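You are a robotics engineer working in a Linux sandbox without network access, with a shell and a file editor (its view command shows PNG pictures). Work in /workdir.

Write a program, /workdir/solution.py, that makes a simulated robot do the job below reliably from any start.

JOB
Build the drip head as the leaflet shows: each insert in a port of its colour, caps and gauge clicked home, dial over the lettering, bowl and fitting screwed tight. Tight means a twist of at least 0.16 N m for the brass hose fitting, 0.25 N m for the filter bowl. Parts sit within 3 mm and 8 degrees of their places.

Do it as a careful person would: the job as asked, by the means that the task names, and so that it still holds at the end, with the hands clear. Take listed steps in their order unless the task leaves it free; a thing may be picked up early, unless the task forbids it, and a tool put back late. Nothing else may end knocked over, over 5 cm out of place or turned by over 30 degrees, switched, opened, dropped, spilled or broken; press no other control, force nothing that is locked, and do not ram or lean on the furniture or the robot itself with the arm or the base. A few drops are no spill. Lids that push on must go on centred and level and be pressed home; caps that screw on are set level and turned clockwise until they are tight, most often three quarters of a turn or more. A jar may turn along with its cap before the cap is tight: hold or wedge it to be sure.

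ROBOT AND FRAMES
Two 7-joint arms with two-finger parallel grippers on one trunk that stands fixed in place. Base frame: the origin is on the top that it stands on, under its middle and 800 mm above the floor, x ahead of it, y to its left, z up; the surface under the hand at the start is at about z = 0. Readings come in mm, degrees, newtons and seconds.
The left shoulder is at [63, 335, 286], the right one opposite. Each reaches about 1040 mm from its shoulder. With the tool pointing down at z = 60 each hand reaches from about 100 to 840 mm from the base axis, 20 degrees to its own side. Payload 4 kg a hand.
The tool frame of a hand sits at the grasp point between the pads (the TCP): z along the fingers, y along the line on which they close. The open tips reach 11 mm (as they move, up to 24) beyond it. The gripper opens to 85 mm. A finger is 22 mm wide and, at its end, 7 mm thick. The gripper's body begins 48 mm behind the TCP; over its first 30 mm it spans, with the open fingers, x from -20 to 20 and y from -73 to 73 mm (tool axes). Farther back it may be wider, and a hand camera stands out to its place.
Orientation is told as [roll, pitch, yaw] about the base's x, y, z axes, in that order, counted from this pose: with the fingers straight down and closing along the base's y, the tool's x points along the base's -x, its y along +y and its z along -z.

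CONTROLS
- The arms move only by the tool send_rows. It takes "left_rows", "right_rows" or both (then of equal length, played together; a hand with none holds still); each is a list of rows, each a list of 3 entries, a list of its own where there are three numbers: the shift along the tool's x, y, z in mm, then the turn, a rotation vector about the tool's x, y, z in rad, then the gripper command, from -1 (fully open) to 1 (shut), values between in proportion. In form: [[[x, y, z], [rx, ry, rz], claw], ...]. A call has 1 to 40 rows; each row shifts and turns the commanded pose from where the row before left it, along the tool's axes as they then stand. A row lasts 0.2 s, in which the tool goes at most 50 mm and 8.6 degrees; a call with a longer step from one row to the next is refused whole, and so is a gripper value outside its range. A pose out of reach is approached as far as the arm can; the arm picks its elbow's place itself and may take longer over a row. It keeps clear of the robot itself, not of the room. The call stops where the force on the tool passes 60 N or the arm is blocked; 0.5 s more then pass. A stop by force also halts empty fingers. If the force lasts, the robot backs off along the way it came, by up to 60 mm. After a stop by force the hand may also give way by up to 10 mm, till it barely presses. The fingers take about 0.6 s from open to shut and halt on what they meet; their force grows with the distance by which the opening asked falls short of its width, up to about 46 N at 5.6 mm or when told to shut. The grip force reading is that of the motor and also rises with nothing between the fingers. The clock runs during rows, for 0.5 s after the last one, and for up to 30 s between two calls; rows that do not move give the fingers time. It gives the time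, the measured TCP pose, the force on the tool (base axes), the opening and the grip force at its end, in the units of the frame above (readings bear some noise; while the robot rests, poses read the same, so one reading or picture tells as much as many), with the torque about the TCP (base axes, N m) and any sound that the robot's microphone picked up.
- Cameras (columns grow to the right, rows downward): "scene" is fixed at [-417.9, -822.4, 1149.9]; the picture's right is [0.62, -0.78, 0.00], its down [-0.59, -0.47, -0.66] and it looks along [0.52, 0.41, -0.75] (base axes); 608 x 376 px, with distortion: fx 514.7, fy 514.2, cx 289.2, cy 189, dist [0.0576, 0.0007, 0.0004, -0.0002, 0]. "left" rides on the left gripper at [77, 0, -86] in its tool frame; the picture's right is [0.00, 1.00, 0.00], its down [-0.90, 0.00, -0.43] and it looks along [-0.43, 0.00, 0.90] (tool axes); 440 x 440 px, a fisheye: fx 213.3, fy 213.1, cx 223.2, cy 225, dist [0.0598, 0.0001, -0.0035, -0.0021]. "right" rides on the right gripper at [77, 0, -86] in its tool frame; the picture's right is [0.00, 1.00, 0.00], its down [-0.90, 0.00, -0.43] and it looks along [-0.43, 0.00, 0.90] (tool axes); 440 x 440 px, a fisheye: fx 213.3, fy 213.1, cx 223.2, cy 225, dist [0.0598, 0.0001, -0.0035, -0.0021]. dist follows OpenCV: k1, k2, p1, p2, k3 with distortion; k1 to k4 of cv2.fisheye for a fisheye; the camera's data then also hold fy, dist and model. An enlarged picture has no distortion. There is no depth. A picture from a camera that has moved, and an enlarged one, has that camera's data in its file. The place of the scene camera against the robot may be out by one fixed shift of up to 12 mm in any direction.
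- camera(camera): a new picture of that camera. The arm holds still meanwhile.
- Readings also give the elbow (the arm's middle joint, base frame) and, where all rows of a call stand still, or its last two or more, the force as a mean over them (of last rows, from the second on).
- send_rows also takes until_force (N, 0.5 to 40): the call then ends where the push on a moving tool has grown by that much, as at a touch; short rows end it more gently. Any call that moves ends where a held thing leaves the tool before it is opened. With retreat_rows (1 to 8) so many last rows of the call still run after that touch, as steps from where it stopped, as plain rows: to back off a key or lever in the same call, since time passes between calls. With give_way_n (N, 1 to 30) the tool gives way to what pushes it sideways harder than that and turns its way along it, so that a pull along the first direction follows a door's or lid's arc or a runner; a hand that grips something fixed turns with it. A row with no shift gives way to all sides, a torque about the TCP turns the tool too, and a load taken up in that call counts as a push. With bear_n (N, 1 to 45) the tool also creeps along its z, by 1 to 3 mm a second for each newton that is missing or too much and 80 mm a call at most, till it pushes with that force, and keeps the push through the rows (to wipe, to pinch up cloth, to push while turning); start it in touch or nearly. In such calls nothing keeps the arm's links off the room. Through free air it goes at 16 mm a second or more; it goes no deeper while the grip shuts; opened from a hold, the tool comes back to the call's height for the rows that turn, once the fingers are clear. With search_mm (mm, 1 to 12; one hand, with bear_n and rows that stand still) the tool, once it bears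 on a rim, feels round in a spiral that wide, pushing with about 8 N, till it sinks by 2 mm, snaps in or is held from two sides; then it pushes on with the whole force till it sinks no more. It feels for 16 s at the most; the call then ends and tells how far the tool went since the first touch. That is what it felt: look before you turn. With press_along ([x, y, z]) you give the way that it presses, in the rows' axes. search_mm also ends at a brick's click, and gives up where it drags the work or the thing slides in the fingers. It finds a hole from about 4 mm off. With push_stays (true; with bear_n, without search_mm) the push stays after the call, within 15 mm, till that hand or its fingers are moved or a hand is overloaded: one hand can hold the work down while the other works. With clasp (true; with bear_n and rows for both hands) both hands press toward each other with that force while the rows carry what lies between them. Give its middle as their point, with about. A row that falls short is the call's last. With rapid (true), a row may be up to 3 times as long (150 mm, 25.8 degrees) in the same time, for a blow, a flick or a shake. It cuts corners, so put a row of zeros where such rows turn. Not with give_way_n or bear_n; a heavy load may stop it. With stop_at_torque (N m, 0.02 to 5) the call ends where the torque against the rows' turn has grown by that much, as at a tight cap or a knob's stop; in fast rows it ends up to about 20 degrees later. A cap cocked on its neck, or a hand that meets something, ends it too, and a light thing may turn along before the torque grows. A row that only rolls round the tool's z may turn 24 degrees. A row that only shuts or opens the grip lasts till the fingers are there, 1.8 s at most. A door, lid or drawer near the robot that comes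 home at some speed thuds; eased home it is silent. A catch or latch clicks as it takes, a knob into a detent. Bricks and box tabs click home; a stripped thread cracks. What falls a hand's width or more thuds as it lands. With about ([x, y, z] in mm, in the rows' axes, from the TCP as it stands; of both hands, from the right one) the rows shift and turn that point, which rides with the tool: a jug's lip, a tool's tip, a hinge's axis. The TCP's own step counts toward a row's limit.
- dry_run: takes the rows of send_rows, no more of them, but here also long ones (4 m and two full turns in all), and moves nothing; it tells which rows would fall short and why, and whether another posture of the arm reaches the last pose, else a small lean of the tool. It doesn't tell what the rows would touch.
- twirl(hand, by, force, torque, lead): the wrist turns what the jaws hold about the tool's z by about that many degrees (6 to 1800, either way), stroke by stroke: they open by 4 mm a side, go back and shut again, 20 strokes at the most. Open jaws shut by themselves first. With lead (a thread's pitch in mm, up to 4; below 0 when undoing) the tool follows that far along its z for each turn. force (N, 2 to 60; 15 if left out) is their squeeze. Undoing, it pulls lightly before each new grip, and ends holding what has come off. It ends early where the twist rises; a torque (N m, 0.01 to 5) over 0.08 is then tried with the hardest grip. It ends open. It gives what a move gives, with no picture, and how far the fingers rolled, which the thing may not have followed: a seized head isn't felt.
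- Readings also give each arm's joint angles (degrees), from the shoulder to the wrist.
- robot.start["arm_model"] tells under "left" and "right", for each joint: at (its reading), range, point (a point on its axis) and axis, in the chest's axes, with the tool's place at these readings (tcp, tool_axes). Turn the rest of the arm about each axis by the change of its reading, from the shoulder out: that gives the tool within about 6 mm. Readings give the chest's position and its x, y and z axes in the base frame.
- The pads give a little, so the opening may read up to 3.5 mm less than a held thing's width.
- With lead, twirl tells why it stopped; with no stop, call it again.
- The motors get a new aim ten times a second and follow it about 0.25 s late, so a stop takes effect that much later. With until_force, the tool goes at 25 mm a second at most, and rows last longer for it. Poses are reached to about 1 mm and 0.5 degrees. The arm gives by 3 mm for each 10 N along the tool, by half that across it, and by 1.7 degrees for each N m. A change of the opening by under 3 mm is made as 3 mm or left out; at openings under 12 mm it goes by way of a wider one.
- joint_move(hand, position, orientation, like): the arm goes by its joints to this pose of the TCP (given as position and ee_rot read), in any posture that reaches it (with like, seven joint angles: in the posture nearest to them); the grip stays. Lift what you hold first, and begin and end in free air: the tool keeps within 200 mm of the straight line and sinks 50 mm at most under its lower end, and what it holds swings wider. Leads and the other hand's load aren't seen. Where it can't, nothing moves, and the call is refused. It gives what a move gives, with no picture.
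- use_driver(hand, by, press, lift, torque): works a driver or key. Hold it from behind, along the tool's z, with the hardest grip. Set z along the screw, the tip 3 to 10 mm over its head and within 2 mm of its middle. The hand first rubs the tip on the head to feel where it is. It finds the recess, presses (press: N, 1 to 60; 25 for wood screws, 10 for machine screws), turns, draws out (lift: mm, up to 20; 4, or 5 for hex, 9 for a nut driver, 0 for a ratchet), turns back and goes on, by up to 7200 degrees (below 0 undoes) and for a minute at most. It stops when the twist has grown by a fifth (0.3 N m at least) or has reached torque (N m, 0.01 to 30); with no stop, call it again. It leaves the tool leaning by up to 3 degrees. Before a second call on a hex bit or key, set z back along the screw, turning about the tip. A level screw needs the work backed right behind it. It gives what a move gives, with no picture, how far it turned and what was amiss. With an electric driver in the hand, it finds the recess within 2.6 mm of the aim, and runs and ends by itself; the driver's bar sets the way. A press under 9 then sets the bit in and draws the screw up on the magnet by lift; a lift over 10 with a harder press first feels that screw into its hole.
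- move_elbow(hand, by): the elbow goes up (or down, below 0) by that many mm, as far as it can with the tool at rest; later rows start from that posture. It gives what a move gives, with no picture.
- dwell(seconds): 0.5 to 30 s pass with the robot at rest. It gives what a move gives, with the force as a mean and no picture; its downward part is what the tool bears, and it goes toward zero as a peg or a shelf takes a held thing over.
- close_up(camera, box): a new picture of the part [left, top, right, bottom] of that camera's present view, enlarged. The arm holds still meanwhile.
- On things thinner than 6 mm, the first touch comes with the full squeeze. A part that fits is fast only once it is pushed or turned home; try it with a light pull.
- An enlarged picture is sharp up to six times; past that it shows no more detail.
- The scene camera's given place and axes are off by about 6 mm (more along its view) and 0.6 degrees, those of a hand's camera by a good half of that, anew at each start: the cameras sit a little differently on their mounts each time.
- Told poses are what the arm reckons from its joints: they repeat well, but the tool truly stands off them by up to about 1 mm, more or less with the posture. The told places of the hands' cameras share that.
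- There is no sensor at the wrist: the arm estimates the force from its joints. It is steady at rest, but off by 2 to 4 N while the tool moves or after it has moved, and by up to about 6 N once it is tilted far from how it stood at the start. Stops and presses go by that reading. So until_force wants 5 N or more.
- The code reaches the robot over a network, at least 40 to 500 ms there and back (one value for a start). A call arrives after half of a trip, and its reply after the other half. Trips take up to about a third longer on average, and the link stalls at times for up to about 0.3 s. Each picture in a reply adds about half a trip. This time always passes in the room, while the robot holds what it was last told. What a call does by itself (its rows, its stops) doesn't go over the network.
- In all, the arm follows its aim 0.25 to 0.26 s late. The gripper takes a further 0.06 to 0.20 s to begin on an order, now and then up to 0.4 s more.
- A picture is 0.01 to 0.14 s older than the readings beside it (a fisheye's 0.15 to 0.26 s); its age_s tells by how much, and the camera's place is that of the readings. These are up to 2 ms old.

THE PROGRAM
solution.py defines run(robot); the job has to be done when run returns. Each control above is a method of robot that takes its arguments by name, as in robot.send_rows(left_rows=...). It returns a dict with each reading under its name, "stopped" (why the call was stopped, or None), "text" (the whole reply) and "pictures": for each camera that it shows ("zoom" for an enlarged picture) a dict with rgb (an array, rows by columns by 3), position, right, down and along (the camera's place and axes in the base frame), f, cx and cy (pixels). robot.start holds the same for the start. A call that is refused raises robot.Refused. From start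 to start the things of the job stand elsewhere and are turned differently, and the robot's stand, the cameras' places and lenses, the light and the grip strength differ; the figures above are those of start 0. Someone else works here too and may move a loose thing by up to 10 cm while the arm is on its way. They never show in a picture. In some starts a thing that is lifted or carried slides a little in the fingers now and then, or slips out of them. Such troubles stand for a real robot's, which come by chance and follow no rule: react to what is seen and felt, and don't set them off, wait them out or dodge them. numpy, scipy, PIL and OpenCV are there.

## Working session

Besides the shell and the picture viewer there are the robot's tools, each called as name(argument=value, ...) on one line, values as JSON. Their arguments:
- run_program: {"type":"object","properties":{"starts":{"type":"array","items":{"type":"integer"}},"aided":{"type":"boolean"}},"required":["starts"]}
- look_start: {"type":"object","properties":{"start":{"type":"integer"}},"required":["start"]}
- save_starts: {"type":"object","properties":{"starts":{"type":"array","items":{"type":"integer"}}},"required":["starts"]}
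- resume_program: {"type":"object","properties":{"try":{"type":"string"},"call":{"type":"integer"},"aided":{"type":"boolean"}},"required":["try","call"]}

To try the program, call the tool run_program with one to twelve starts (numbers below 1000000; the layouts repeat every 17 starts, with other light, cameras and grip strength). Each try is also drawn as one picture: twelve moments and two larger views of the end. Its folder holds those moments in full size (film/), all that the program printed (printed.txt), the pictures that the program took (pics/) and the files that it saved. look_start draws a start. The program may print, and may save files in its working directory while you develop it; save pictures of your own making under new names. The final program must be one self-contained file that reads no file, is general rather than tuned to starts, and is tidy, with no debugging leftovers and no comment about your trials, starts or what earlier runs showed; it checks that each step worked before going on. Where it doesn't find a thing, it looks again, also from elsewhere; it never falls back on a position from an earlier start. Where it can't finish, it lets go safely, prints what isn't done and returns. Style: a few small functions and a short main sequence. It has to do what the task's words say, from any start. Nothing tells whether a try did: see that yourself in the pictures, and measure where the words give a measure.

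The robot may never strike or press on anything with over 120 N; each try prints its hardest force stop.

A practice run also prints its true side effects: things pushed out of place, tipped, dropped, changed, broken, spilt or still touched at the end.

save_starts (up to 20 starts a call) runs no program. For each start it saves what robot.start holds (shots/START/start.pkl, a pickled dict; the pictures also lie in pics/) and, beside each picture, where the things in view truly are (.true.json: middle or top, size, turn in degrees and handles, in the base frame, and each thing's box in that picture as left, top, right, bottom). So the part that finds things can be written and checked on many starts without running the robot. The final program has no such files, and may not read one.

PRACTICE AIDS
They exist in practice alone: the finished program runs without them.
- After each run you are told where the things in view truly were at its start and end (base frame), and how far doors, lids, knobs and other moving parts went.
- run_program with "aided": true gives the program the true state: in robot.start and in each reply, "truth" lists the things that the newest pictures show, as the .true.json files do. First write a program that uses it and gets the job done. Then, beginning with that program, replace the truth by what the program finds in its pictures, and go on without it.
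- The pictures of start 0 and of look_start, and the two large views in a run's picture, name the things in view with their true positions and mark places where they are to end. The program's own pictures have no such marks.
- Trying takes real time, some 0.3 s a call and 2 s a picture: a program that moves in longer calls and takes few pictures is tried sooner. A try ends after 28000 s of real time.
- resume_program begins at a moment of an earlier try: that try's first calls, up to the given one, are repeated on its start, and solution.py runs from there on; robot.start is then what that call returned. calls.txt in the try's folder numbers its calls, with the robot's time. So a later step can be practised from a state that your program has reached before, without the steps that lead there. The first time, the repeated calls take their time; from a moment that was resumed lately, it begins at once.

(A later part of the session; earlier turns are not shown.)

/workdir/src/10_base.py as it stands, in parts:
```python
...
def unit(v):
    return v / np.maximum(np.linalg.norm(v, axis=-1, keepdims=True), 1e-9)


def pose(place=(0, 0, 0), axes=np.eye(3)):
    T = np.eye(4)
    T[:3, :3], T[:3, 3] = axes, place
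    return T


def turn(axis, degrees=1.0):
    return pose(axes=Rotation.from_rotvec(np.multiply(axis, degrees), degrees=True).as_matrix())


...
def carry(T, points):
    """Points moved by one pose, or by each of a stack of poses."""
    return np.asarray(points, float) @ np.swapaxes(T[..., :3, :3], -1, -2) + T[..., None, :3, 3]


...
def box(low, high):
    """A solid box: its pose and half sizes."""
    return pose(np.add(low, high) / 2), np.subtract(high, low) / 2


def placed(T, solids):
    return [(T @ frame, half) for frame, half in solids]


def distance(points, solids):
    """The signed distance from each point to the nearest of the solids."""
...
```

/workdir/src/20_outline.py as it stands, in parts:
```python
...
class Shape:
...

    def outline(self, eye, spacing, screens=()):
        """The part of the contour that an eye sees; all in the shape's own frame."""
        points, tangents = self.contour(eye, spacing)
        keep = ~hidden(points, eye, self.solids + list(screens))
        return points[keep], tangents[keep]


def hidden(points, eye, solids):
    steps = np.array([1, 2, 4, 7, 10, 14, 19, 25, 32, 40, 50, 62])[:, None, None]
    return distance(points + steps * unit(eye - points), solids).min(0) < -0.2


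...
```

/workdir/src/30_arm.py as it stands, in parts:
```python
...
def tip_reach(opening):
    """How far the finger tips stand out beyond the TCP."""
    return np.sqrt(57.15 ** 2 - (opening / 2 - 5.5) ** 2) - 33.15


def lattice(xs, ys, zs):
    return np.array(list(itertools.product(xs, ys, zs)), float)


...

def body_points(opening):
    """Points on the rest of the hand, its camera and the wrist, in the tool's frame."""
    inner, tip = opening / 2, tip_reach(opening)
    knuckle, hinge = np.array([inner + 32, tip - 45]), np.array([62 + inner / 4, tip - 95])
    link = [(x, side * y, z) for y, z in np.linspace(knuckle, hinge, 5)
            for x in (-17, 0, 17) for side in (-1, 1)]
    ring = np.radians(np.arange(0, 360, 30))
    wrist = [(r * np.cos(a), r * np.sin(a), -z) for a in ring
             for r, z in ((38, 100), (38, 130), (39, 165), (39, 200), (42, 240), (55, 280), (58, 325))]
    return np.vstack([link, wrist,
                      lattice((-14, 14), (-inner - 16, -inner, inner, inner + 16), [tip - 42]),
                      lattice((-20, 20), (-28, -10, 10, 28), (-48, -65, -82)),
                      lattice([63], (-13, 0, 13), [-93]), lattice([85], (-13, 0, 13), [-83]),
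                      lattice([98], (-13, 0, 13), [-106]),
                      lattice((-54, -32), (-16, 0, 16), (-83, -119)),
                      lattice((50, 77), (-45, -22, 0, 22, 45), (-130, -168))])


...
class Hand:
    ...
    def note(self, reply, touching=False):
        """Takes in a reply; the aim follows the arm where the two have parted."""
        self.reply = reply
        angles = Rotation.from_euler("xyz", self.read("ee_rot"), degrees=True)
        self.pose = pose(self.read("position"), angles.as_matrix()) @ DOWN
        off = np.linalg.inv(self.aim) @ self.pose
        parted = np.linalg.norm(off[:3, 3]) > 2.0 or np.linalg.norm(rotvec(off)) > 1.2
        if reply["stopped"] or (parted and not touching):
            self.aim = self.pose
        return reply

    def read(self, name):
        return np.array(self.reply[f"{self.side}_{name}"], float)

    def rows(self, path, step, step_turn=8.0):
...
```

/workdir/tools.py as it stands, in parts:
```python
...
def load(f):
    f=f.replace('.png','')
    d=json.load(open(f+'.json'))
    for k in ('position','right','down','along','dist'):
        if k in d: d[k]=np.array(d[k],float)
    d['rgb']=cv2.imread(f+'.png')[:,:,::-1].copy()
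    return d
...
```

```bash
cd /workdir
cat > src/40_sight.py <<'EOF'


# ---------------------------------------------------------------- seeing

def camera_pose(picture):
    u, _, v = np.linalg.svd(np.column_stack([picture[axis] for axis in ("right", "down", "along")]))
    return pose(picture["position"], u @ v)


def sample(image, pixels):
    flat = np.ascontiguousarray(pixels, np.float32).reshape(-1, pixels.shape[-2], 2)
    values = cv2.remap(image, flat, None, cv2.INTER_LINEAR, borderMode=cv2.BORDER_REPLICATE)
    return values.reshape(pixels.shape[:-1] + (-1,))


class View:
    """An enlarged picture of a hand's camera."""

    def __init__(self, picture, hand):
        self.hand, self.told = hand, camera_pose(picture)
        self.focal, self.centre = picture["f"], np.array([picture["cx"], picture["cy"]])
        self.size = np.array(picture["rgb"].shape[1::-1])
        self.rgb = picture["rgb"].astype(np.float32)
        self.tone = np.sqrt(self.rgb + 4)
        self.fingers = placed(hand.pose, finger_solids(hand.read("opening")))
        self.fields = {}

    @property
    def camera(self):
        return self.told @ self.hand.mount

    def pixels(self, points):
        camera = self.camera
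        local = (points - camera[:3, 3]) @ camera[:3, :3]
        return self.centre + self.focal * local[..., :2] / np.maximum(local[..., 2:], 1)

    def shows(self, points, margin=0):
        pixels = self.pixels(points)
        return ((pixels > margin) & (pixels < self.size - 1 - margin)).all(-1)

    def scale(self, point):
        """Pixels to the millimetre at that point."""
        return self.focal / max((point - self.camera[:3, 3]) @ self.camera[:3, 2], 1)

    def field(self, blur):
        """The direction of the edges as a doubled angle; its length is 1 on a clear edge."""
        blur = max(1, round(2 * blur) / 2)
        if blur not in self.fields:
            tone = cv2.GaussianBlur(self.tone, (0, 0), blur)
            dy, dx = np.multiply(np.gradient(tone, axis=(0, 1)), blur)
            doubled = np.stack([dx * dx - dy * dy, 2 * dx * dy], -1).sum(2)
            self.fields[blur] = np.float32(doubled / ((dx * dx + dy * dy).sum(2)[..., None] + 0.01))
        return self.fields[blur]

    def trace(self, shape, T, spacing, screens=None):
        """A shape's outline in this view: points in space and their normals in the picture."""
        inverse = np.linalg.inv(T)
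        points, tangents = shape.outline(carry(inverse, [self.camera[:3, 3]])[0], spacing)
        points, tangents = carry(T, points), tangents @ T[:3, :3].T
        if screens is not None:
            seen = self.shows(points, 3) & ~hidden(points, self.camera[:3, 3], self.fingers + screens)
            points, tangents = points[seen], tangents[seen]
        along = unit(self.pixels(points + 0.1 * tangents) - self.pixels(points))
        return points, along[:, ::-1] * (1, -1)

    def agreement(self, points, normals, blur):
        """How well edges in the picture follow an outline, or each of a stack of them."""
        field = self.field(blur * self.scale(points.reshape(-1, 3)[0]))
        nx, ny = normals.T
        doubled = np.stack([nx * nx - ny * ny, 2 * nx * ny], -1)
        return (sample(field, self.pixels(points)) * doubled).sum(-1).mean(-1)

    def edges(self, pixels, normals, reach):
        """How far along its normal each pixel is from the likeliest edge, and how sure that is."""
        steps = np.arange(-reach - 1.5, reach + 1.6, 0.5)
        tone = sample(cv2.GaussianBlur(self.tone, (0, 0), 1.0),
                      pixels[:, None] + steps[:, None] * normals[:, None])
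        slope = np.linalg.norm(tone[:, 2:] - tone[:, :-2], axis=-1)
        before, here, after, steps = slope[:, :-2], slope[:, 1:-1], slope[:, 2:], steps[2:-2]
        peaks = here * (here >= np.maximum(before, after))
        best = np.arange(len(pixels)), (np.sqrt(peaks) * np.exp(-(steps / reach) ** 2)).argmax(1)
        bend = np.maximum(2 * here[best] - before[best] - after[best], 1e-6)
        offsets = steps[best[1]] + 0.25 * np.clip((after[best] - before[best]) / bend, -1, 1)
        return offsets, np.clip((peaks[best] - 0.05) / 0.2, 0, 1)


def nudge(frame, change):
    """A small shift and turn, told in the axes of `frame`."""
    return frame @ pose(change[:3]) @ turn(change[3:]) @ np.linalg.inv(frame)


def refine(shape, T, views, frame, spread, screens=(), reaches=(3, 2, 1.2, 0.8, 0.6)):
    """Fits a pose to the edges; `spread` is how far it may shift and turn in `frame`."""
    change, prior = np.zeros(6), 1 / np.square(spread)
    for reach in reaches:
        now = nudge(frame, change)
        slopes, gaps, weights = [np.zeros((0, 6))], [[]], [[]]
        for view in views:
            points, normals = view.trace(shape, now @ T, 1.5, list(screens))
            if len(points) > 5:
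                pixels, scale = view.pixels(points), view.scale(points[0])
                offsets, sure = view.edges(pixels, normals, max(reach * scale, 2))
                steps = np.array([nudge(frame, change + 0.01 * e) for e in np.eye(6)])
                moved = view.pixels(carry(steps @ np.linalg.inv(now), points)) - pixels
                slopes.append((moved * normals).sum(-1).T / 0.01 / scale)
                gaps.append(offsets / scale)
                weights.append(sure * min(scale / 3, 1) ** 2)
        slopes, gaps, weights = map(np.concatenate, (slopes, gaps, weights))
        step = np.zeros(6)
        for _ in range(6):
            trust = 4 * weights / (1 + ((gaps - slopes @ step) / (0.35 * reach)) ** 2)
            step = np.linalg.solve(slopes.T * trust @ slopes + np.diag(prior),
                                   slopes.T @ (trust * gaps) - prior * change)
        change += step
    return nudge(frame, change) @ T


def match(shape, T, view, screens=()):
    """How well a view bears out a pose: near 1 at best, near 0 if there is nothing."""
    points, normals = view.trace(shape, T, 1.5, list(screens))
    return float(view.agreement(points, normals, 0.4)) if len(points) > 20 else 0.0


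def sweep(shape, T, shifts, view, screens=None):
    """The agreement of a view with a pose under each of many small shifts."""
    points, normals = view.trace(shape, T, 3.0, screens)
    if len(points) < 10:
        return np.zeros(len(shifts))
    return view.agreement(points + shifts[:, None], normals, 0.9)


def patch(reach, step):
    line = np.arange(-reach, reach + step / 2, step)
    return lattice(line, line, [0])
EOF
python3 - <<'EOF'
s=open('/workdir/src/20_outline.py').read()
s=s.replace('''    def outline(self, eye, spacing, screens=()):''','''    def outline(self, eye, spacing):''').replace("keep = ~hidden(points, eye, self.solids + list(screens))","keep = ~hidden(points, eye, self.solids, (1, 2, 4, 8, 14, 22, 32, 45))")
s=s.replace('''def hidden(points, eye, solids):
    steps = np.array([1, 2, 4, 7, 10, 14, 19, 25, 32, 40, 50, 62])[:, None, None]
    return distance(points + steps * unit(eye - points), solids).min(0) < -0.2
''','''def hidden(points, eye, solids, steps=np.geomspace(1, 300, 40)):
    way = eye - points
    steps = np.minimum(np.array(steps)[:, None], np.linalg.norm(way, axis=-1) - 30)
    return distance(points + steps[..., None] * unit(way), solids).min(0) < -0.2
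''')
open('/workdir/src/20_outline.py','w').write(s)
s=open('/workdir/src/30_arm.py').read()
s=s.replace('''def body_points(opening):''','''def finger_solids(opening):
    """The fingers and their links as boxes that hide what is behind them."""
    inner, tip = opening / 2, tip_reach(opening)
    one = [box((-11.5, inner - 0.3, tip - 38), (11.5, inner + 8, tip + 0.5)),
           box((-9, inner, tip - 38), (9, inner + 14, tip - 5)),
           box((-18, inner - 2, tip - 100), (18, inner + 33, tip - 37))]
    return one + placed(turn(Z, 180), one)


def body_points(opening):''')
open('/workdir/src/30_arm.py','w').write(s)
EOF
cat runs/007_start7/pics/000_left.json; echo; python3 -c "
import pickle
s=pickle.load(open('/workdir/shots/0/start.pkl','rb'))
print({k:(v if k!='rgb' else v.shape) for k,v in s['pictures']['left'].items()})
for i in range(17):
    s=pickle.load(open(f'/workdir/shots/{i}/start.pkl','rb')); print(i,s['left_position'],s['right_position'],s['chest position'])
"
```

```text
{"position": [352.9, 164.4, 432.1], "right": [-0.0009, 1.0, -0.0017], "down": [0.9027, 0.0015, 0.4303], "along": [0.4303, -0.0011, -0.9027], "f": 213.3, "cx": 223.2, "cy": 225.0, "fy": 213.1, "dist": [0.0598, 0.0001, -0.0035, -0.0021], "model": "fisheye", "age_s": 0.259}
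{'position': array([383.5,  -6.3, 456.7]), 'right': array([9.0e-04, 1.0e+00, 1.1e-03]), 'down': array([ 0.9029, -0.0013,  0.4298]), 'along': array([ 4.298e-01,  7.000e-04, -9.029e-01]), 'f': 213.3, 'cx': 223.2, 'cy': 225.0, 'fy': 213.1, 'dist': array([ 0.0598,  0.0001, -0.0035, -0.0021]), 'model': 'fisheye', 'age_s': 0.198, 'rgb': (440, 440, 3)}
0 [459.9, -5.9, 370.0] [453.5, -626.3, 304.8] [0.0, -0.0, 285.9]
1 [459.8, 20.9, 373.9] [408.0, -360.0, 306.9] [0.1, 0.1, 285.8]
2 [459.6, -1.9, 374.0] [62.5, -676.9, 343.0] [-0.2, 0.0, 285.8]
3 [451.4, -87.9, 273.9] [434.4, -485.5, 324.7] [0.1, -0.1, 286.0]
4 [455.5, -62.9, 374.3] [439.8, -610.3, 296.7] [-0.1, -0.1, 285.9]
5 [455.6, -61.2, 373.2] [208.8, -781.7, 276.9] [-0.0, 0.2, 285.8]
6 [459.5, -6.3, 374.1] [61.3, -676.3, 373.4] [-0.2, 0.1, 285.7]
7 [429.4, 164.9, 345.3] [497.4, -219.4, 305.0] [-0.0, -0.1, 285.8]
8 [455.2, -64.3, 374.1] [370.3, -506.2, 269.5] [0.0, -0.0, 285.8]
9 [452.7, 80.0, 296.9] [456.4, -295.2, 338.4] [0.0, -0.1, 285.9]
10 [543.5, -2.9, 307.6] [62.3, -677.1, 326.4] [-0.0, 0.1, 285.8]
11 [457.4, 46.5, 373.8] [396.1, -371.8, 307.6] [0.1, 0.0, 285.7]
12 [458.7, -28.7, 374.0] [172.9, -660.4, 355.0] [0.1, 0.0, 285.9]
13 [459.2, -32.4, 374.2] [396.2, -485.9, 305.3] [-0.0, -0.0, 285.8]
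14 [459.8, 3.7, 373.9] [403.0, -479.5, 341.6] [0.1, 0.1, 285.8]
15 [457.7, -46.5, 372.0] [417.6, -490.6, 359.7] [0.4, 0.1, 285.7]
16 [540.9, -49.3, 285.8] [210.3, -781.2, 279.8] [0.0, -0.1, 285.7]
```

```bash
cd /workdir && ls && cat build.sh && wc -l src/* exp/*
```

```text
__pycache__
build.sh
exp
g0.py
g1.pkl
g1.py
g2.pkl
g2.py
g3.pkl
g3.py
g4.pkl
g4.py
g5.py
g6.py
geo_files.json
geofit.py
lib0.py
montage.py
pics
runs
shots
solution.py
src
start0
tools.py
v
#!/bin/bash
# usage: build.sh main.py  (concatenates the numbered sources and the given main)
cd /workdir; cat src/[1-8]*.py "$@" > solution.py; python3 -m py_compile solution.py
   87 src/10_base.py
   50 src/20_outline.py
  185 src/30_arm.py
  134 src/40_sight.py
   44 exp/common.py
   38 exp/geo.py
   37 exp/m1.py
   32 exp/m2.py
   29 exp/m3.py
   39 exp/m4.py
   34 exp/m5.py
   46 exp/m6.py
   34 exp/m7.py
   12 exp/m8.py
  801 total
```

```bash
cd /workdir && cat src/10_base.py src/20_outline.py src/30_arm.py
```

```text
"""Builds the drip head of the leaflet with two arms and their hand cameras.

Lengths are in mm and angles in degrees. A pose is a 4x4 matrix in the base frame. A part's
own frame has its origin in the middle of its foot and z along its axis.
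"""
import itertools

import cv2
import numpy as np
from scipy import ndimage
from scipy.spatial.transform import Rotation

X, Y, Z = np.eye(3)


class Trouble(Exception):
    """A step did not work out."""


# ---------------------------------------------------------------- geometry

def unit(v):
    return v / np.maximum(np.linalg.norm(v, axis=-1, keepdims=True), 1e-9)


def pose(place=(0, 0, 0), axes=np.eye(3)):
    T = np.eye(4)
    T[:3, :3], T[:3, 3] = axes, place
    return T


def turn(axis, degrees=1.0):
    return pose(axes=Rotation.from_rotvec(np.multiply(axis, degrees), degrees=True).as_matrix())


def rotvec(T):
    return Rotation.from_matrix(T[:3, :3]).as_rotvec(degrees=True)


def raised(T, height):
    return pose(height * Z) @ T


def carry(T, points):
    """Points moved by one pose, or by each of a stack of poses."""
    return np.asarray(points, float) @ np.swapaxes(T[..., :3, :3], -1, -2) + T[..., None, :3, 3]


def angle(a, b):
    return np.degrees(np.arccos(np.clip(np.sum(unit(a) * unit(b), axis=-1), -1, 1)))


def swing(a, b):
    """The shortest turn that takes direction a to direction b."""
    return turn(unit(np.cross(a, b)), angle(a, b))


def rod(start, end, radius):
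    """A solid cylinder: its pose, half length and radius."""
    start, end = np.array(start, float), np.array(end, float)
    way = end - start
    return (pose((start + end) / 2) @ swing(Z, way if way[2] >= 0 else -way),
            np.array([radius, np.linalg.norm(way) / 2]))


def box(low, high):
    """A solid box: its pose and half sizes."""
    return pose(np.add(low, high) / 2), np.subtract(high, low) / 2


def placed(T, solids):
    return [(T @ frame, half) for frame, half in solids]


def distance(points, solids):
    """The signed distance from each point to the nearest of the solids."""
    nearest = np.full(points.shape[:-1], 1e3)
    for frame, half in solids:
        local = (points - frame[:3, 3]) @ frame[:3, :3]
        if len(half) == 2:
            local = np.stack([np.hypot(local[..., 0], local[..., 1]), local[..., 2]], -1)
        over = np.abs(local) - half
        gap = np.linalg.norm(np.maximum(over, 0), axis=-1) + np.minimum(over.max(-1), 0)
        nearest = np.minimum(nearest, gap)
    return nearest


# ---------------------------------------------------------------- shapes and their outlines

class Shape:
    """A thing made of turned pieces, each a pose, a profile of (radius, z) and further rings."""

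    def __init__(self, *pieces):
        self.pieces = pieces
        self.solids = [(frame @ pose((z0 + z1) / 2 * Z), np.array([min(r0, r1), (z1 - z0) / 2]))
                       for frame, profile, _ in pieces
                       for (r0, z0), (r1, z1) in zip(profile, profile[1:]) if z1 > z0]

    def contour(self, eye, spacing):
        """Points on all rings and side lines, their tangents and the way out of the shape."""
        found = []
        for frame, profile, rings in self.pieces:
            ex, ey, ez = carry(np.linalg.inv(frame), [eye])[0]
            rows = []
            for r, z in list(profile) + list(rings):
                a = np.linspace(0, 2 * np.pi, max(int(2 * np.pi * r / spacing), 6), endpoint=False)
                out = np.stack([np.cos(a), np.sin(a), 0 * a], -1)
                rows.append([r * out + z * Z, np.cross(Z, out)])
            for (r0, z0), (r1, z1) in zip(profile, profile[1:]):
                lean = (r0 + (r1 - r0) / max(z1 - z0, 1e-6) * (ez - z0)) / max(np.hypot(ex, ey), 1e-6)
                t = np.linspace(0.1, 0.9, int((z1 - z0) / spacing) + 2)[:, None]
                for side in (-1, 1) if z1 - z0 > 4 else ():
                    a = np.arctan2(ey, ex) + side * np.arccos(np.clip(lean, -1, 1))
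                    out = np.array([np.cos(a), np.sin(a), 0])
                    start, end = r0 * out + z0 * Z, r1 * out + z1 * Z
                    rows.append([start + t * (end - start), unit(end - start) + 0 * t])
            points, tangents = np.concatenate(rows, axis=1)
            found.append([carry(frame, points), tangents @ frame[:3, :3].T])
        return np.concatenate(found, axis=1)

    def outline(self, eye, spacing):
        """The part of the contour that an eye sees; all in the shape's own frame."""
        points, tangents = self.contour(eye, spacing)
        keep = ~hidden(points, eye, self.solids, (1, 2, 4, 8, 14, 22, 32, 45))
        return points[keep], tangents[keep]


def hidden(points, eye, solids, steps=np.geomspace(1, 300, 40)):
    way = eye - points
    steps = np.minimum(np.array(steps)[:, None], np.linalg.norm(way, axis=-1) - 30)
    return distance(points + steps[..., None] * unit(way), solids).min(0) < -0.2


def turned(profile, rings=(), frame=np.eye(4)):
    return frame, profile, rings


# ---------------------------------------------------------------- the robot

DOWN = turn(Y, 180)
SHOULDERS = {"left": np.array([60., 330., 286.]), "right": np.array([60., -330., 286.])}
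UPPER_ARM, FOREARM, WRIST_TO_TCP = 421, 314, 310
FULL_OPENING, PAD_HALF_WIDTH = 85.0, 11.0
TRUNK = [rod((0, 0, 0), (0, 0, 100), 52), box((-85, -35, 85), (70, 35, 115)),
         rod((-10, 0, 100), (-190, 0, 800), 32)]
TRUNK += [rod(s * (1, 1, 0), s + (0, 0, 50), 49) for s in SHOULDERS.values()]
TRUNK += [rod(s - (0, 0, 60), s + (0, 0, 50), 66) for s in SHOULDERS.values()]


def tip_reach(opening):
    """How far the finger tips stand out beyond the TCP."""
    return np.sqrt(57.15 ** 2 - (opening / 2 - 5.5) ** 2) - 33.15


def lattice(xs, ys, zs):
    return np.array(list(itertools.product(xs, ys, zs)), float)


def finger_points(opening):
    """Points on the two fingers, in the tool's frame."""
    inner, tip = opening / 2, tip_reach(opening)
    one = np.vstack([lattice((-11, 0, 11), (inner, inner + 7), tip - np.array([0, 9, 18, 28, 37])),
                     lattice((-8, 8), [inner + 13], tip - np.array([7, 17, 27, 37]))])
    return np.vstack([one, one * (1, -1, 1)])


def finger_solids(opening):
    """The fingers and their links as boxes that hide what is behind them."""
    inner, tip = opening / 2, tip_reach(opening)
    one = [box((-11.5, inner - 0.3, tip - 38), (11.5, inner + 8, tip + 0.5)),
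           box((-9, inner, tip - 38), (9, inner + 14, tip - 5)),
           box((-18, inner - 2, tip - 100), (18, inner + 33, tip - 37))]
    return one + placed(turn(Z, 180), one)


def body_points(opening):
    """Points on the rest of the hand, its camera and the wrist, in the tool's frame."""
    inner, tip = opening / 2, tip_reach(opening)
    knuckle, hinge = np.array([inner + 32, tip - 45]), np.array([62 + inner / 4, tip - 95])
    link = [(x, side * y, z) for y, z in np.linspace(knuckle, hinge, 5)
            for x in (-17, 0, 17) for side in (-1, 1)]
    ring = np.radians(np.arange(0, 360, 30))
    wrist = [(r * np.cos(a), r * np.sin(a), -z) for a in ring
             for r, z in ((38, 100), (38, 130), (39, 165), (39, 200), (42, 240), (55, 280), (58, 325))]
    return np.vstack([link, wrist,
                      lattice((-14, 14), (-inner - 16, -inner, inner, inner + 16), [tip - 42]),
                      lattice((-20, 20), (-28, -10, 10, 28), (-48, -65, -82)),
                      lattice([63], (-13, 0, 13), [-93]), lattice([85], (-13, 0, 13), [-83]),
                      lattice([98], (-13, 0, 13), [-106]),
                      lattice((-54, -32), (-16, 0, 16), (-83, -119)),
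                      lattice((50, 77), (-45, -22, 0, 22, 45), (-130, -168))])


def strain(side, tools):
    """For each tool pose, how near the arm comes to its limits: 0 at ease, 1 at a limit."""
    shoulder, along = SHOULDERS[side], tools[..., :3, 2]
    wrist = tools[..., :3, 3] - WRIST_TO_TCP * along
    span = np.linalg.norm(wrist - shoulder, axis=-1, keepdims=True)
    out = (wrist - shoulder) / span
    middle = (span ** 2 + UPPER_ARM ** 2 - FOREARM ** 2) / (2 * span)
    rise = np.sqrt(np.maximum(UPPER_ARM ** 2 - middle ** 2, 0))
    elbow = shoulder + middle * out + rise * unit(Z - out * out[..., 2:])
    behind = (shoulder[0] - wrist[..., 0]) / 60 - 0.5
    return np.max([(300 - span[..., 0]) / 50, (span[..., 0] - 660) / 66, behind,
                   (angle(wrist - elbow, along) - 85) / 27, 0 * behind], axis=0)


def tilt_and_yaw(tool):
    tilt = swing(-Z, tool[:3, 2])
    return rotvec(tilt), rotvec(tilt.T @ pose(axes=tool[:3, :3]) @ DOWN)[2]


def tool_pose(place, yaw=0.0, tilt=(0, 0, 0)):
    return pose(place) @ turn(tilt) @ turn(Z, yaw) @ DOWN


class Hand:
    """One arm: its commanded pose, its last readings and its camera's correction."""

    def __init__(self, robot, side):
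        self.robot, self.side = robot, side
        self.asked = FULL_OPENING
        self.mount = np.eye(4)
        self.load = np.zeros((0, 3))
        self.aim = np.eye(4)
        self.note(robot.start)

    def note(self, reply, touching=False):
        """Takes in a reply; the aim follows the arm where the two have parted."""
        self.reply = reply
        angles = Rotation.from_euler("xyz", self.read("ee_rot"), degrees=True)
        self.pose = pose(self.read("position"), angles.as_matrix()) @ DOWN
        off = np.linalg.inv(self.aim) @ self.pose
        parted = np.linalg.norm(off[:3, 3]) > 2.0 or np.linalg.norm(rotvec(off)) > 1.2
        if reply["stopped"] or (parted and not touching):
            self.aim = self.pose
        return reply

    def read(self, name):
        return np.array(self.reply[f"{self.side}_{name}"], float)

    def rows(self, path, step, step_turn=8.0):
        rows, now = [], self.aim
        for goal in path:
            leg = np.linalg.inv(now) @ goal
            spin = rotvec(leg)
            count = int(max(np.linalg.norm(leg[:3, 3]) / step, np.linalg.norm(spin) / step_turn)) + 1
            for k in range(count):
                shift = turn(spin, k / count)[:3, :3].T @ leg[:3, 3] / count
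                rows.append([shift.tolist(), np.radians(spin / count).tolist(),
                             1 - 2 * self.asked / FULL_OPENING])
            now = goal
        return rows

    def send(self, path, step=40.0, touching=False, **options):
        """Moves through the poses; tells why the move stopped early, if it did."""
        rows, self.aim = self.rows(path, step), path[-1]
        for first in range(0, len(rows), 40):
            reply = self.robot.send_rows(**{f"{self.side}_rows": rows[first:first + 40]}, **options)
            if reply["stopped"]:
                break
        return self.note(reply, touching)["stopped"]

    def move(self, *path, step=40.0):
        """Moves through free air."""
        stopped = self.send(path, step)
        if stopped:
            raise Trouble(f"the {self.side} arm was stopped: {stopped}")

    def grip(self, opening):
        self.asked = float(np.clip(opening, 0, FULL_OPENING))
        self.send([self.aim], touching=True)
        return self.read("opening")

    def reaches(self, path):
        rows = self.rows(path, 4000, 170)
        return "fall short" not in self.robot.dry_run(**{f"{self.side}_rows": rows})["text"]

    def solids(self):
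        """The arm as an obstacle to the other one."""
        tip, elbow = self.pose[:3, 3], self.read("elbow")
        wrist = tip - WRIST_TO_TCP * self.pose[:3, 2]
        return [rod(SHOULDERS[self.side], elbow, 55), rod(elbow, wrist, 55), rod(wrist, tip, 90)]

    def crossings(self, goal, height):
        """Ways to the goal at a height, round the shoulder; the least wound one first."""
        shoulder = SHOULDERS[self.side]
        ends = np.array([self.aim[:3, 3], goal[:3, 3]]) - shoulder
        radius, bearing = np.hypot(*ends.T[:2]), np.degrees(np.arctan2(ends[:, 1], ends[:, 0]))
        (tilt0, yaw0), (tilt1, yaw1) = tilt_and_yaw(self.aim), tilt_and_yaw(goal)
        sense = 1 if self.side == "left" else -1
        wound = sense * self.read("joint angles")[[4, 6]].sum() + bearing[1] - bearing[0]
        spin = (yaw1 - yaw0 + 180) % 360 - 180
        for spin in sorted((spin, spin - 360, spin + 360), key=lambda s: abs(wound - s))[:2]:
            path = []
            for t in np.linspace(0, 1, 9):
                place = (1 - t) * ends[0] + t * ends[1]
                place[:2] *= max(1, min(*radius, 260) / np.hypot(*place[:2]))
                place += shoulder
                place[2] = height
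                path.append(tool_pose(place, yaw0 + t * spin, (1 - t) * tilt0 + t * tilt1))
            yield path + [goal]

    def clear_of(self, path, solids):
        stops = [self.aim] + path
        tools = np.array([pose((1 - t) * a[:3, 3] + t * b[:3, 3], b[:3, :3])
                          for a, b in zip(stops, path) for t in (0.25, 0.5, 0.75, 1)])
        points = np.vstack([finger_points(self.asked)[::4], body_points(self.asked), self.load])
        gaps = distance(carry(tools, points), solids).min(-1)
        return gaps[:4].min() > 0 and gaps[-4:].min() > 0 and gaps[4:-4].min() > 12

    def travel(self, goal, solids, then=()):
        """Goes over the obstacles to a pose from which the poses `then` can be reached."""
        lowest = max(self.aim[2, 3], goal[2, 3])
        for height in sorted({max(lowest, h) for h in (0, 190, 260, 340)}):
            for path in self.crossings(goal, height):
                if self.clear_of(path, solids) and self.reaches(path + list(then)):
                    self.move(*path)
                    return True
        return False
```

```bash
cd /workdir && cat src/40_sight.py exp/common.py tools.py montage.py
```

```text
# ---------------------------------------------------------------- seeing

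def camera_pose(picture):
    u, _, v = np.linalg.svd(np.column_stack([picture[axis] for axis in ("right", "down", "along")]))
    return pose(picture["position"], u @ v)


def sample(image, pixels):
    flat = np.ascontiguousarray(pixels, np.float32).reshape(-1, pixels.shape[-2], 2)
    values = cv2.remap(image, flat, None, cv2.INTER_LINEAR, borderMode=cv2.BORDER_REPLICATE)
    return values.reshape(pixels.shape[:-1] + (-1,))


class View:
    """An enlarged picture of a hand's camera."""

    def __init__(self, picture, hand):
        self.hand, self.told = hand, camera_pose(picture)
        self.focal, self.centre = picture["f"], np.array([picture["cx"], picture["cy"]])
        self.size = np.array(picture["rgb"].shape[1::-1])
        self.rgb = picture["rgb"].astype(np.float32)
        self.tone = np.sqrt(self.rgb + 4)
        self.fingers = placed(hand.pose, finger_solids(hand.read("opening")))
        self.fields = {}

    @property
    def camera(self):
        return self.told @ self.hand.mount

    def pixels(self, points):
        camera = self.camera
        local = (points - camera[:3, 3]) @ camera[:3, :3]
        return self.centre + self.focal * local[..., :2] / np.maximum(local[..., 2:], 1)

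    def shows(self, points, margin=0):
        pixels = self.pixels(points)
        return ((pixels > margin) & (pixels < self.size - 1 - margin)).all(-1)

    def scale(self, point):
        """Pixels to the millimetre at that point."""
        return self.focal / max((point - self.camera[:3, 3]) @ self.camera[:3, 2], 1)

    def field(self, blur):
        """The direction of the edges as a doubled angle; its length is 1 on a clear edge."""
        blur = max(1, round(2 * blur) / 2)
        if blur not in self.fields:
            tone = cv2.GaussianBlur(self.tone, (0, 0), blur)
            dy, dx = np.multiply(np.gradient(tone, axis=(0, 1)), blur)
            doubled = np.stack([dx * dx - dy * dy, 2 * dx * dy], -1).sum(2)
            self.fields[blur] = np.float32(doubled / ((dx * dx + dy * dy).sum(2)[..., None] + 0.01))
        return self.fields[blur]

    def trace(self, shape, T, spacing, screens=None):
        """A shape's outline in this view: points in space and their normals in the picture."""
        inverse = np.linalg.inv(T)
        points, tangents = shape.outline(carry(inverse, [self.camera[:3, 3]])[0], spacing)
        points, tangents = carry(T, points), tangents @ T[:3, :3].T
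        if screens is not None:
            seen = self.shows(points, 3) & ~hidden(points, self.camera[:3, 3], self.fingers + screens)
            points, tangents = points[seen], tangents[seen]
        along = unit(self.pixels(points + 0.1 * tangents) - self.pixels(points))
        return points, along[:, ::-1] * (1, -1)

    def agreement(self, points, normals, blur):
        """How well edges in the picture follow an outline, or each of a stack of them."""
        field = self.field(blur * self.scale(points.reshape(-1, 3)[0]))
        nx, ny = normals.T
        doubled = np.stack([nx * nx - ny * ny, 2 * nx * ny], -1)
        return (sample(field, self.pixels(points)) * doubled).sum(-1).mean(-1)

    def edges(self, pixels, normals, reach):
        """How far along its normal each pixel is from the likeliest edge, and how sure that is."""
        steps = np.arange(-reach - 1.5, reach + 1.6, 0.5)
        tone = sample(cv2.GaussianBlur(self.tone, (0, 0), 1.0),
                      pixels[:, None] + steps[:, None] * normals[:, None])
        slope = np.linalg.norm(tone[:, 2:] - tone[:, :-2], axis=-1)
        before, here, after, steps = slope[:, :-2], slope[:, 1:-1], slope[:, 2:], steps[2:-2]
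        peaks = here * (here >= np.maximum(before, after))
        best = np.arange(len(pixels)), (np.sqrt(peaks) * np.exp(-(steps / reach) ** 2)).argmax(1)
        bend = np.maximum(2 * here[best] - before[best] - after[best], 1e-6)
        offsets = steps[best[1]] + 0.25 * np.clip((after[best] - before[best]) / bend, -1, 1)
        return offsets, np.clip((peaks[best] - 0.05) / 0.2, 0, 1)


def nudge(frame, change):
    """A small shift and turn, told in the axes of `frame`."""
    return frame @ pose(change[:3]) @ turn(change[3:]) @ np.linalg.inv(frame)


def refine(shape, T, views, frame, spread, screens=(), reaches=(3, 2, 1.2, 0.8, 0.6)):
    """Fits a pose to the edges; `spread` is how far it may shift and turn in `frame`."""
    change, prior = np.zeros(6), 1 / np.square(spread)
    for reach in reaches:
        now = nudge(frame, change)
        slopes, gaps, weights = [np.zeros((0, 6))], [[]], [[]]
        for view in views:
            points, normals = view.trace(shape, now @ T, 1.5, list(screens))
            if len(points) > 5:
                pixels, scale = view.pixels(points), view.scale(points[0])
                offsets, sure = view.edges(pixels, normals, max(reach * scale, 2))
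                steps = np.array([nudge(frame, change + 0.01 * e) for e in np.eye(6)])
                moved = view.pixels(carry(steps @ np.linalg.inv(now), points)) - pixels
                slopes.append((moved * normals).sum(-1).T / 0.01 / scale)
                gaps.append(offsets / scale)
                weights.append(sure * min(scale / 3, 1) ** 2)
        slopes, gaps, weights = map(np.concatenate, (slopes, gaps, weights))
        step = np.zeros(6)
        for _ in range(6):
            trust = 4 * weights / (1 + ((gaps - slopes @ step) / (0.35 * reach)) ** 2)
            step = np.linalg.solve(slopes.T * trust @ slopes + np.diag(prior),
                                   slopes.T @ (trust * gaps) - prior * change)
        change += step
    return nudge(frame, change) @ T


def match(shape, T, view, screens=()):
    """How well a view bears out a pose: near 1 at best, near 0 if there is nothing."""
    points, normals = view.trace(shape, T, 1.5, list(screens))
    return float(view.agreement(points, normals, 0.4)) if len(points) > 20 else 0.0


def sweep(shape, T, shifts, view, screens=None):
    """The agreement of a view with a pose under each of many small shifts."""
    points, normals = view.trace(shape, T, 3.0, screens)
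    if len(points) < 10:
        return np.zeros(len(shifts))
    return view.agreement(points + shifts[:, None], normals, 0.9)


def patch(reach, step):
    line = np.arange(-reach, reach + step / 2, step)
    return lattice(line, line, [0])


def proj(pic,P):
    d=np.asarray(P,float)-pic['position']
    x,y,z=d@pic['right'],d@pic['down'],d@pic['along']
    r=np.hypot(x,y); th=np.arctan2(r,z); k=pic['dist']
    td=th*(1+k[0]*th**2+k[1]*th**4+k[2]*th**6+k[3]*th**8)/max(r,1e-9)
    return np.array([pic['cx']+pic['f']*x*td,pic['cy']+pic['fy']*y*td])
def show(h,tag=''):
    r=h.reply
    print(tag,'pos',h.pose[:3,3].round(1),'aim',h.aim[:3,3].round(1),'rot',h.read('ee_rot'),'F',h.read('force'),'M',h.read('moment'),'op',h.read('opening'),'gf',h.read('grasp_force'),'stop',(r['stopped'] or '')[:110],'|',' / '.join(l for l in r['text'].split('\n') if not l.startswith(('left_','right_','chest','clock','left joints','right joints','stopped')))[:400])
def snap(h,P=None,size=45,names=()):
    robot=h.robot
    P=h.pose[:3,3] if P is None else np.array(P,float)
    pic=dict(robot.start0[h.side]); 
    rel=np.linalg.inv(h.pose); 
    cam=h.pose@h.cam0
    pic.update(position=cam[:3,3],right=cam[:3,0],down=cam[:3,1],along=cam[:3,2])
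    u=proj(pic,P); half=max(37,213*size/np.linalg.norm(P-pic['position']))
    u=np.clip(u,half,440-half)
    r=robot.close_up(camera=h.side,box=[int(x) for x in (u[0]-half,u[1]-half,u[0]+half,u[1]+half)])
    for t in r.get('truth',[]):
        if any(n in t['name'] for n in names): print('   truth',{k:v for k,v in t.items() if k not in('box','size')})
    return r
def setup(robot):
    H={s:Hand(robot,s) for s in ('left','right')}
    r={s:robot.camera(camera=s) for s in H} if not robot.start['pictures'].get('left') else {s:robot.start for s in H}
    robot.start0={s:r[s]['pictures'][s] for s in H}
    for s,h in H.items():
        p=robot.start0[s]; h.cam0=np.linalg.inv(h.pose)@pose(p['position'],np.stack([p['right'],p['down'],p['along']],1))
        h.asked=min(85.,float(h.read('opening')))
    return H
def scenery(sy):
    return TRUNK+[box((430,-2000,0),(900,2000,300)),box((0,-2000,-100),(900,2000,0)),rod((265,sy-725,0),(265,sy-725,220),40)]
def park(h,solids):
    h.move(tool_pose([min(h.aim[0,3],380),h.aim[1,3],340],tilt_and_yaw(h.aim)[1]))
    print('park',h.travel(tool_pose([220,620 if h.side=='left' else -620,340],0),solids))
def go(h,T,solids,then=()):
    if not h.travel(T,solids,then):
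        print('NO TRAVEL',T[:3,3],h.read('joint angles')); raise Trouble('no travel')
def tr(h,name):
    return [(t['centre'],t['tilt'],t['yaw']) for t in h.reply['truth'] if name in t['name']]
def say(r,tag=''):
    print(tag,' / '.join(l for l in r['text'].split('\n') if not l.startswith(('left_','right_','chest','clock','left joints','right joints')))[:500])
import json, cv2, numpy as np
from lib0 import *
def load(f):
    f=f.replace('.png','')
    d=json.load(open(f+'.json'))
    for k in ('position','right','down','along','dist'):
        if k in d: d[k]=np.array(d[k],float)
    d['rgb']=cv2.imread(f+'.png')[:,:,::-1].copy()
    return d
def rectify(pic,o,ex,ey,xr,yr,s=3,grid=10):
    xs=np.arange(xr[0],xr[1],1/s); ys=np.arange(yr[0],yr[1],1/s)
    P=np.array(o,float)+xs[None,:,None]*np.array(ex,float)+ys[:,None,None]*np.array(ey,float)
    uv=project(pic,P).astype(np.float32)
    im=cv2.remap(pic['rgb'][:,:,::-1].copy(),uv[...,0],uv[...,1],cv2.INTER_CUBIC)
    if grid:
        ov=im.copy()
        for x in range(int(np.ceil(xr[0]/grid))*grid,int(xr[1]),grid):
            u=int(round((x-xr[0])*s)); cv2.line(ov,(u,0),(u,im.shape[0]),(0,255,255),1)
            if x%(2*grid)==0: cv2.putText(im,str(x),(u-10,10),0,0.35,(0,255,255),1);cv2.putText(ov,str(x),(u-10,10),0,0.35,(0,255,255),1)
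        for y in range(int(np.ceil(yr[0]/grid))*grid,int(yr[1]),grid):
            v=int(round((y-yr[0])*s)); cv2.line(ov,(0,v),(im.shape[1],v),(0,255,255),1)
            if y%(2*grid)==0: cv2.putText(im,str(y),(0,v+4),0,0.35,(0,255,255),1);cv2.putText(ov,str(y),(0,v+4),0,0.35,(0,255,255),1)
        im=cv2.addWeighted(im,0.8,ov,0.2,0)
    return im
import sys, cv2, numpy as np
def montage(files, out, cols=3, scale=1.0, label=True):
    ims=[]
    for f in files:
        im=cv2.imread(f) if isinstance(f,str) else f
        im=cv2.resize(im,None,fx=scale,fy=scale,interpolation=cv2.INTER_CUBIC if scale>1 else cv2.INTER_AREA)
        if label and isinstance(f,str): cv2.putText(im,'/'.join(f.split('/')[-3:]),(3,12),0,0.4,(0,255,255),1)
        ims.append(im)
    h=max(i.shape[0] for i in ims); w=max(i.shape[1] for i in ims)
    rows=(len(ims)+cols-1)//cols
    M=np.zeros((rows*h,cols*w,3),np.uint8)
    for k,i in enumerate(ims):
        M[k//cols*h:k//cols*h+i.shape[0],k%cols*w:k%cols*w+i.shape[1]]=i
    cv2.imwrite(out,M)
if __name__=='__main__':
    montage(sys.argv[4:],sys.argv[1],int(sys.argv[2]),float(sys.argv[3]))
```

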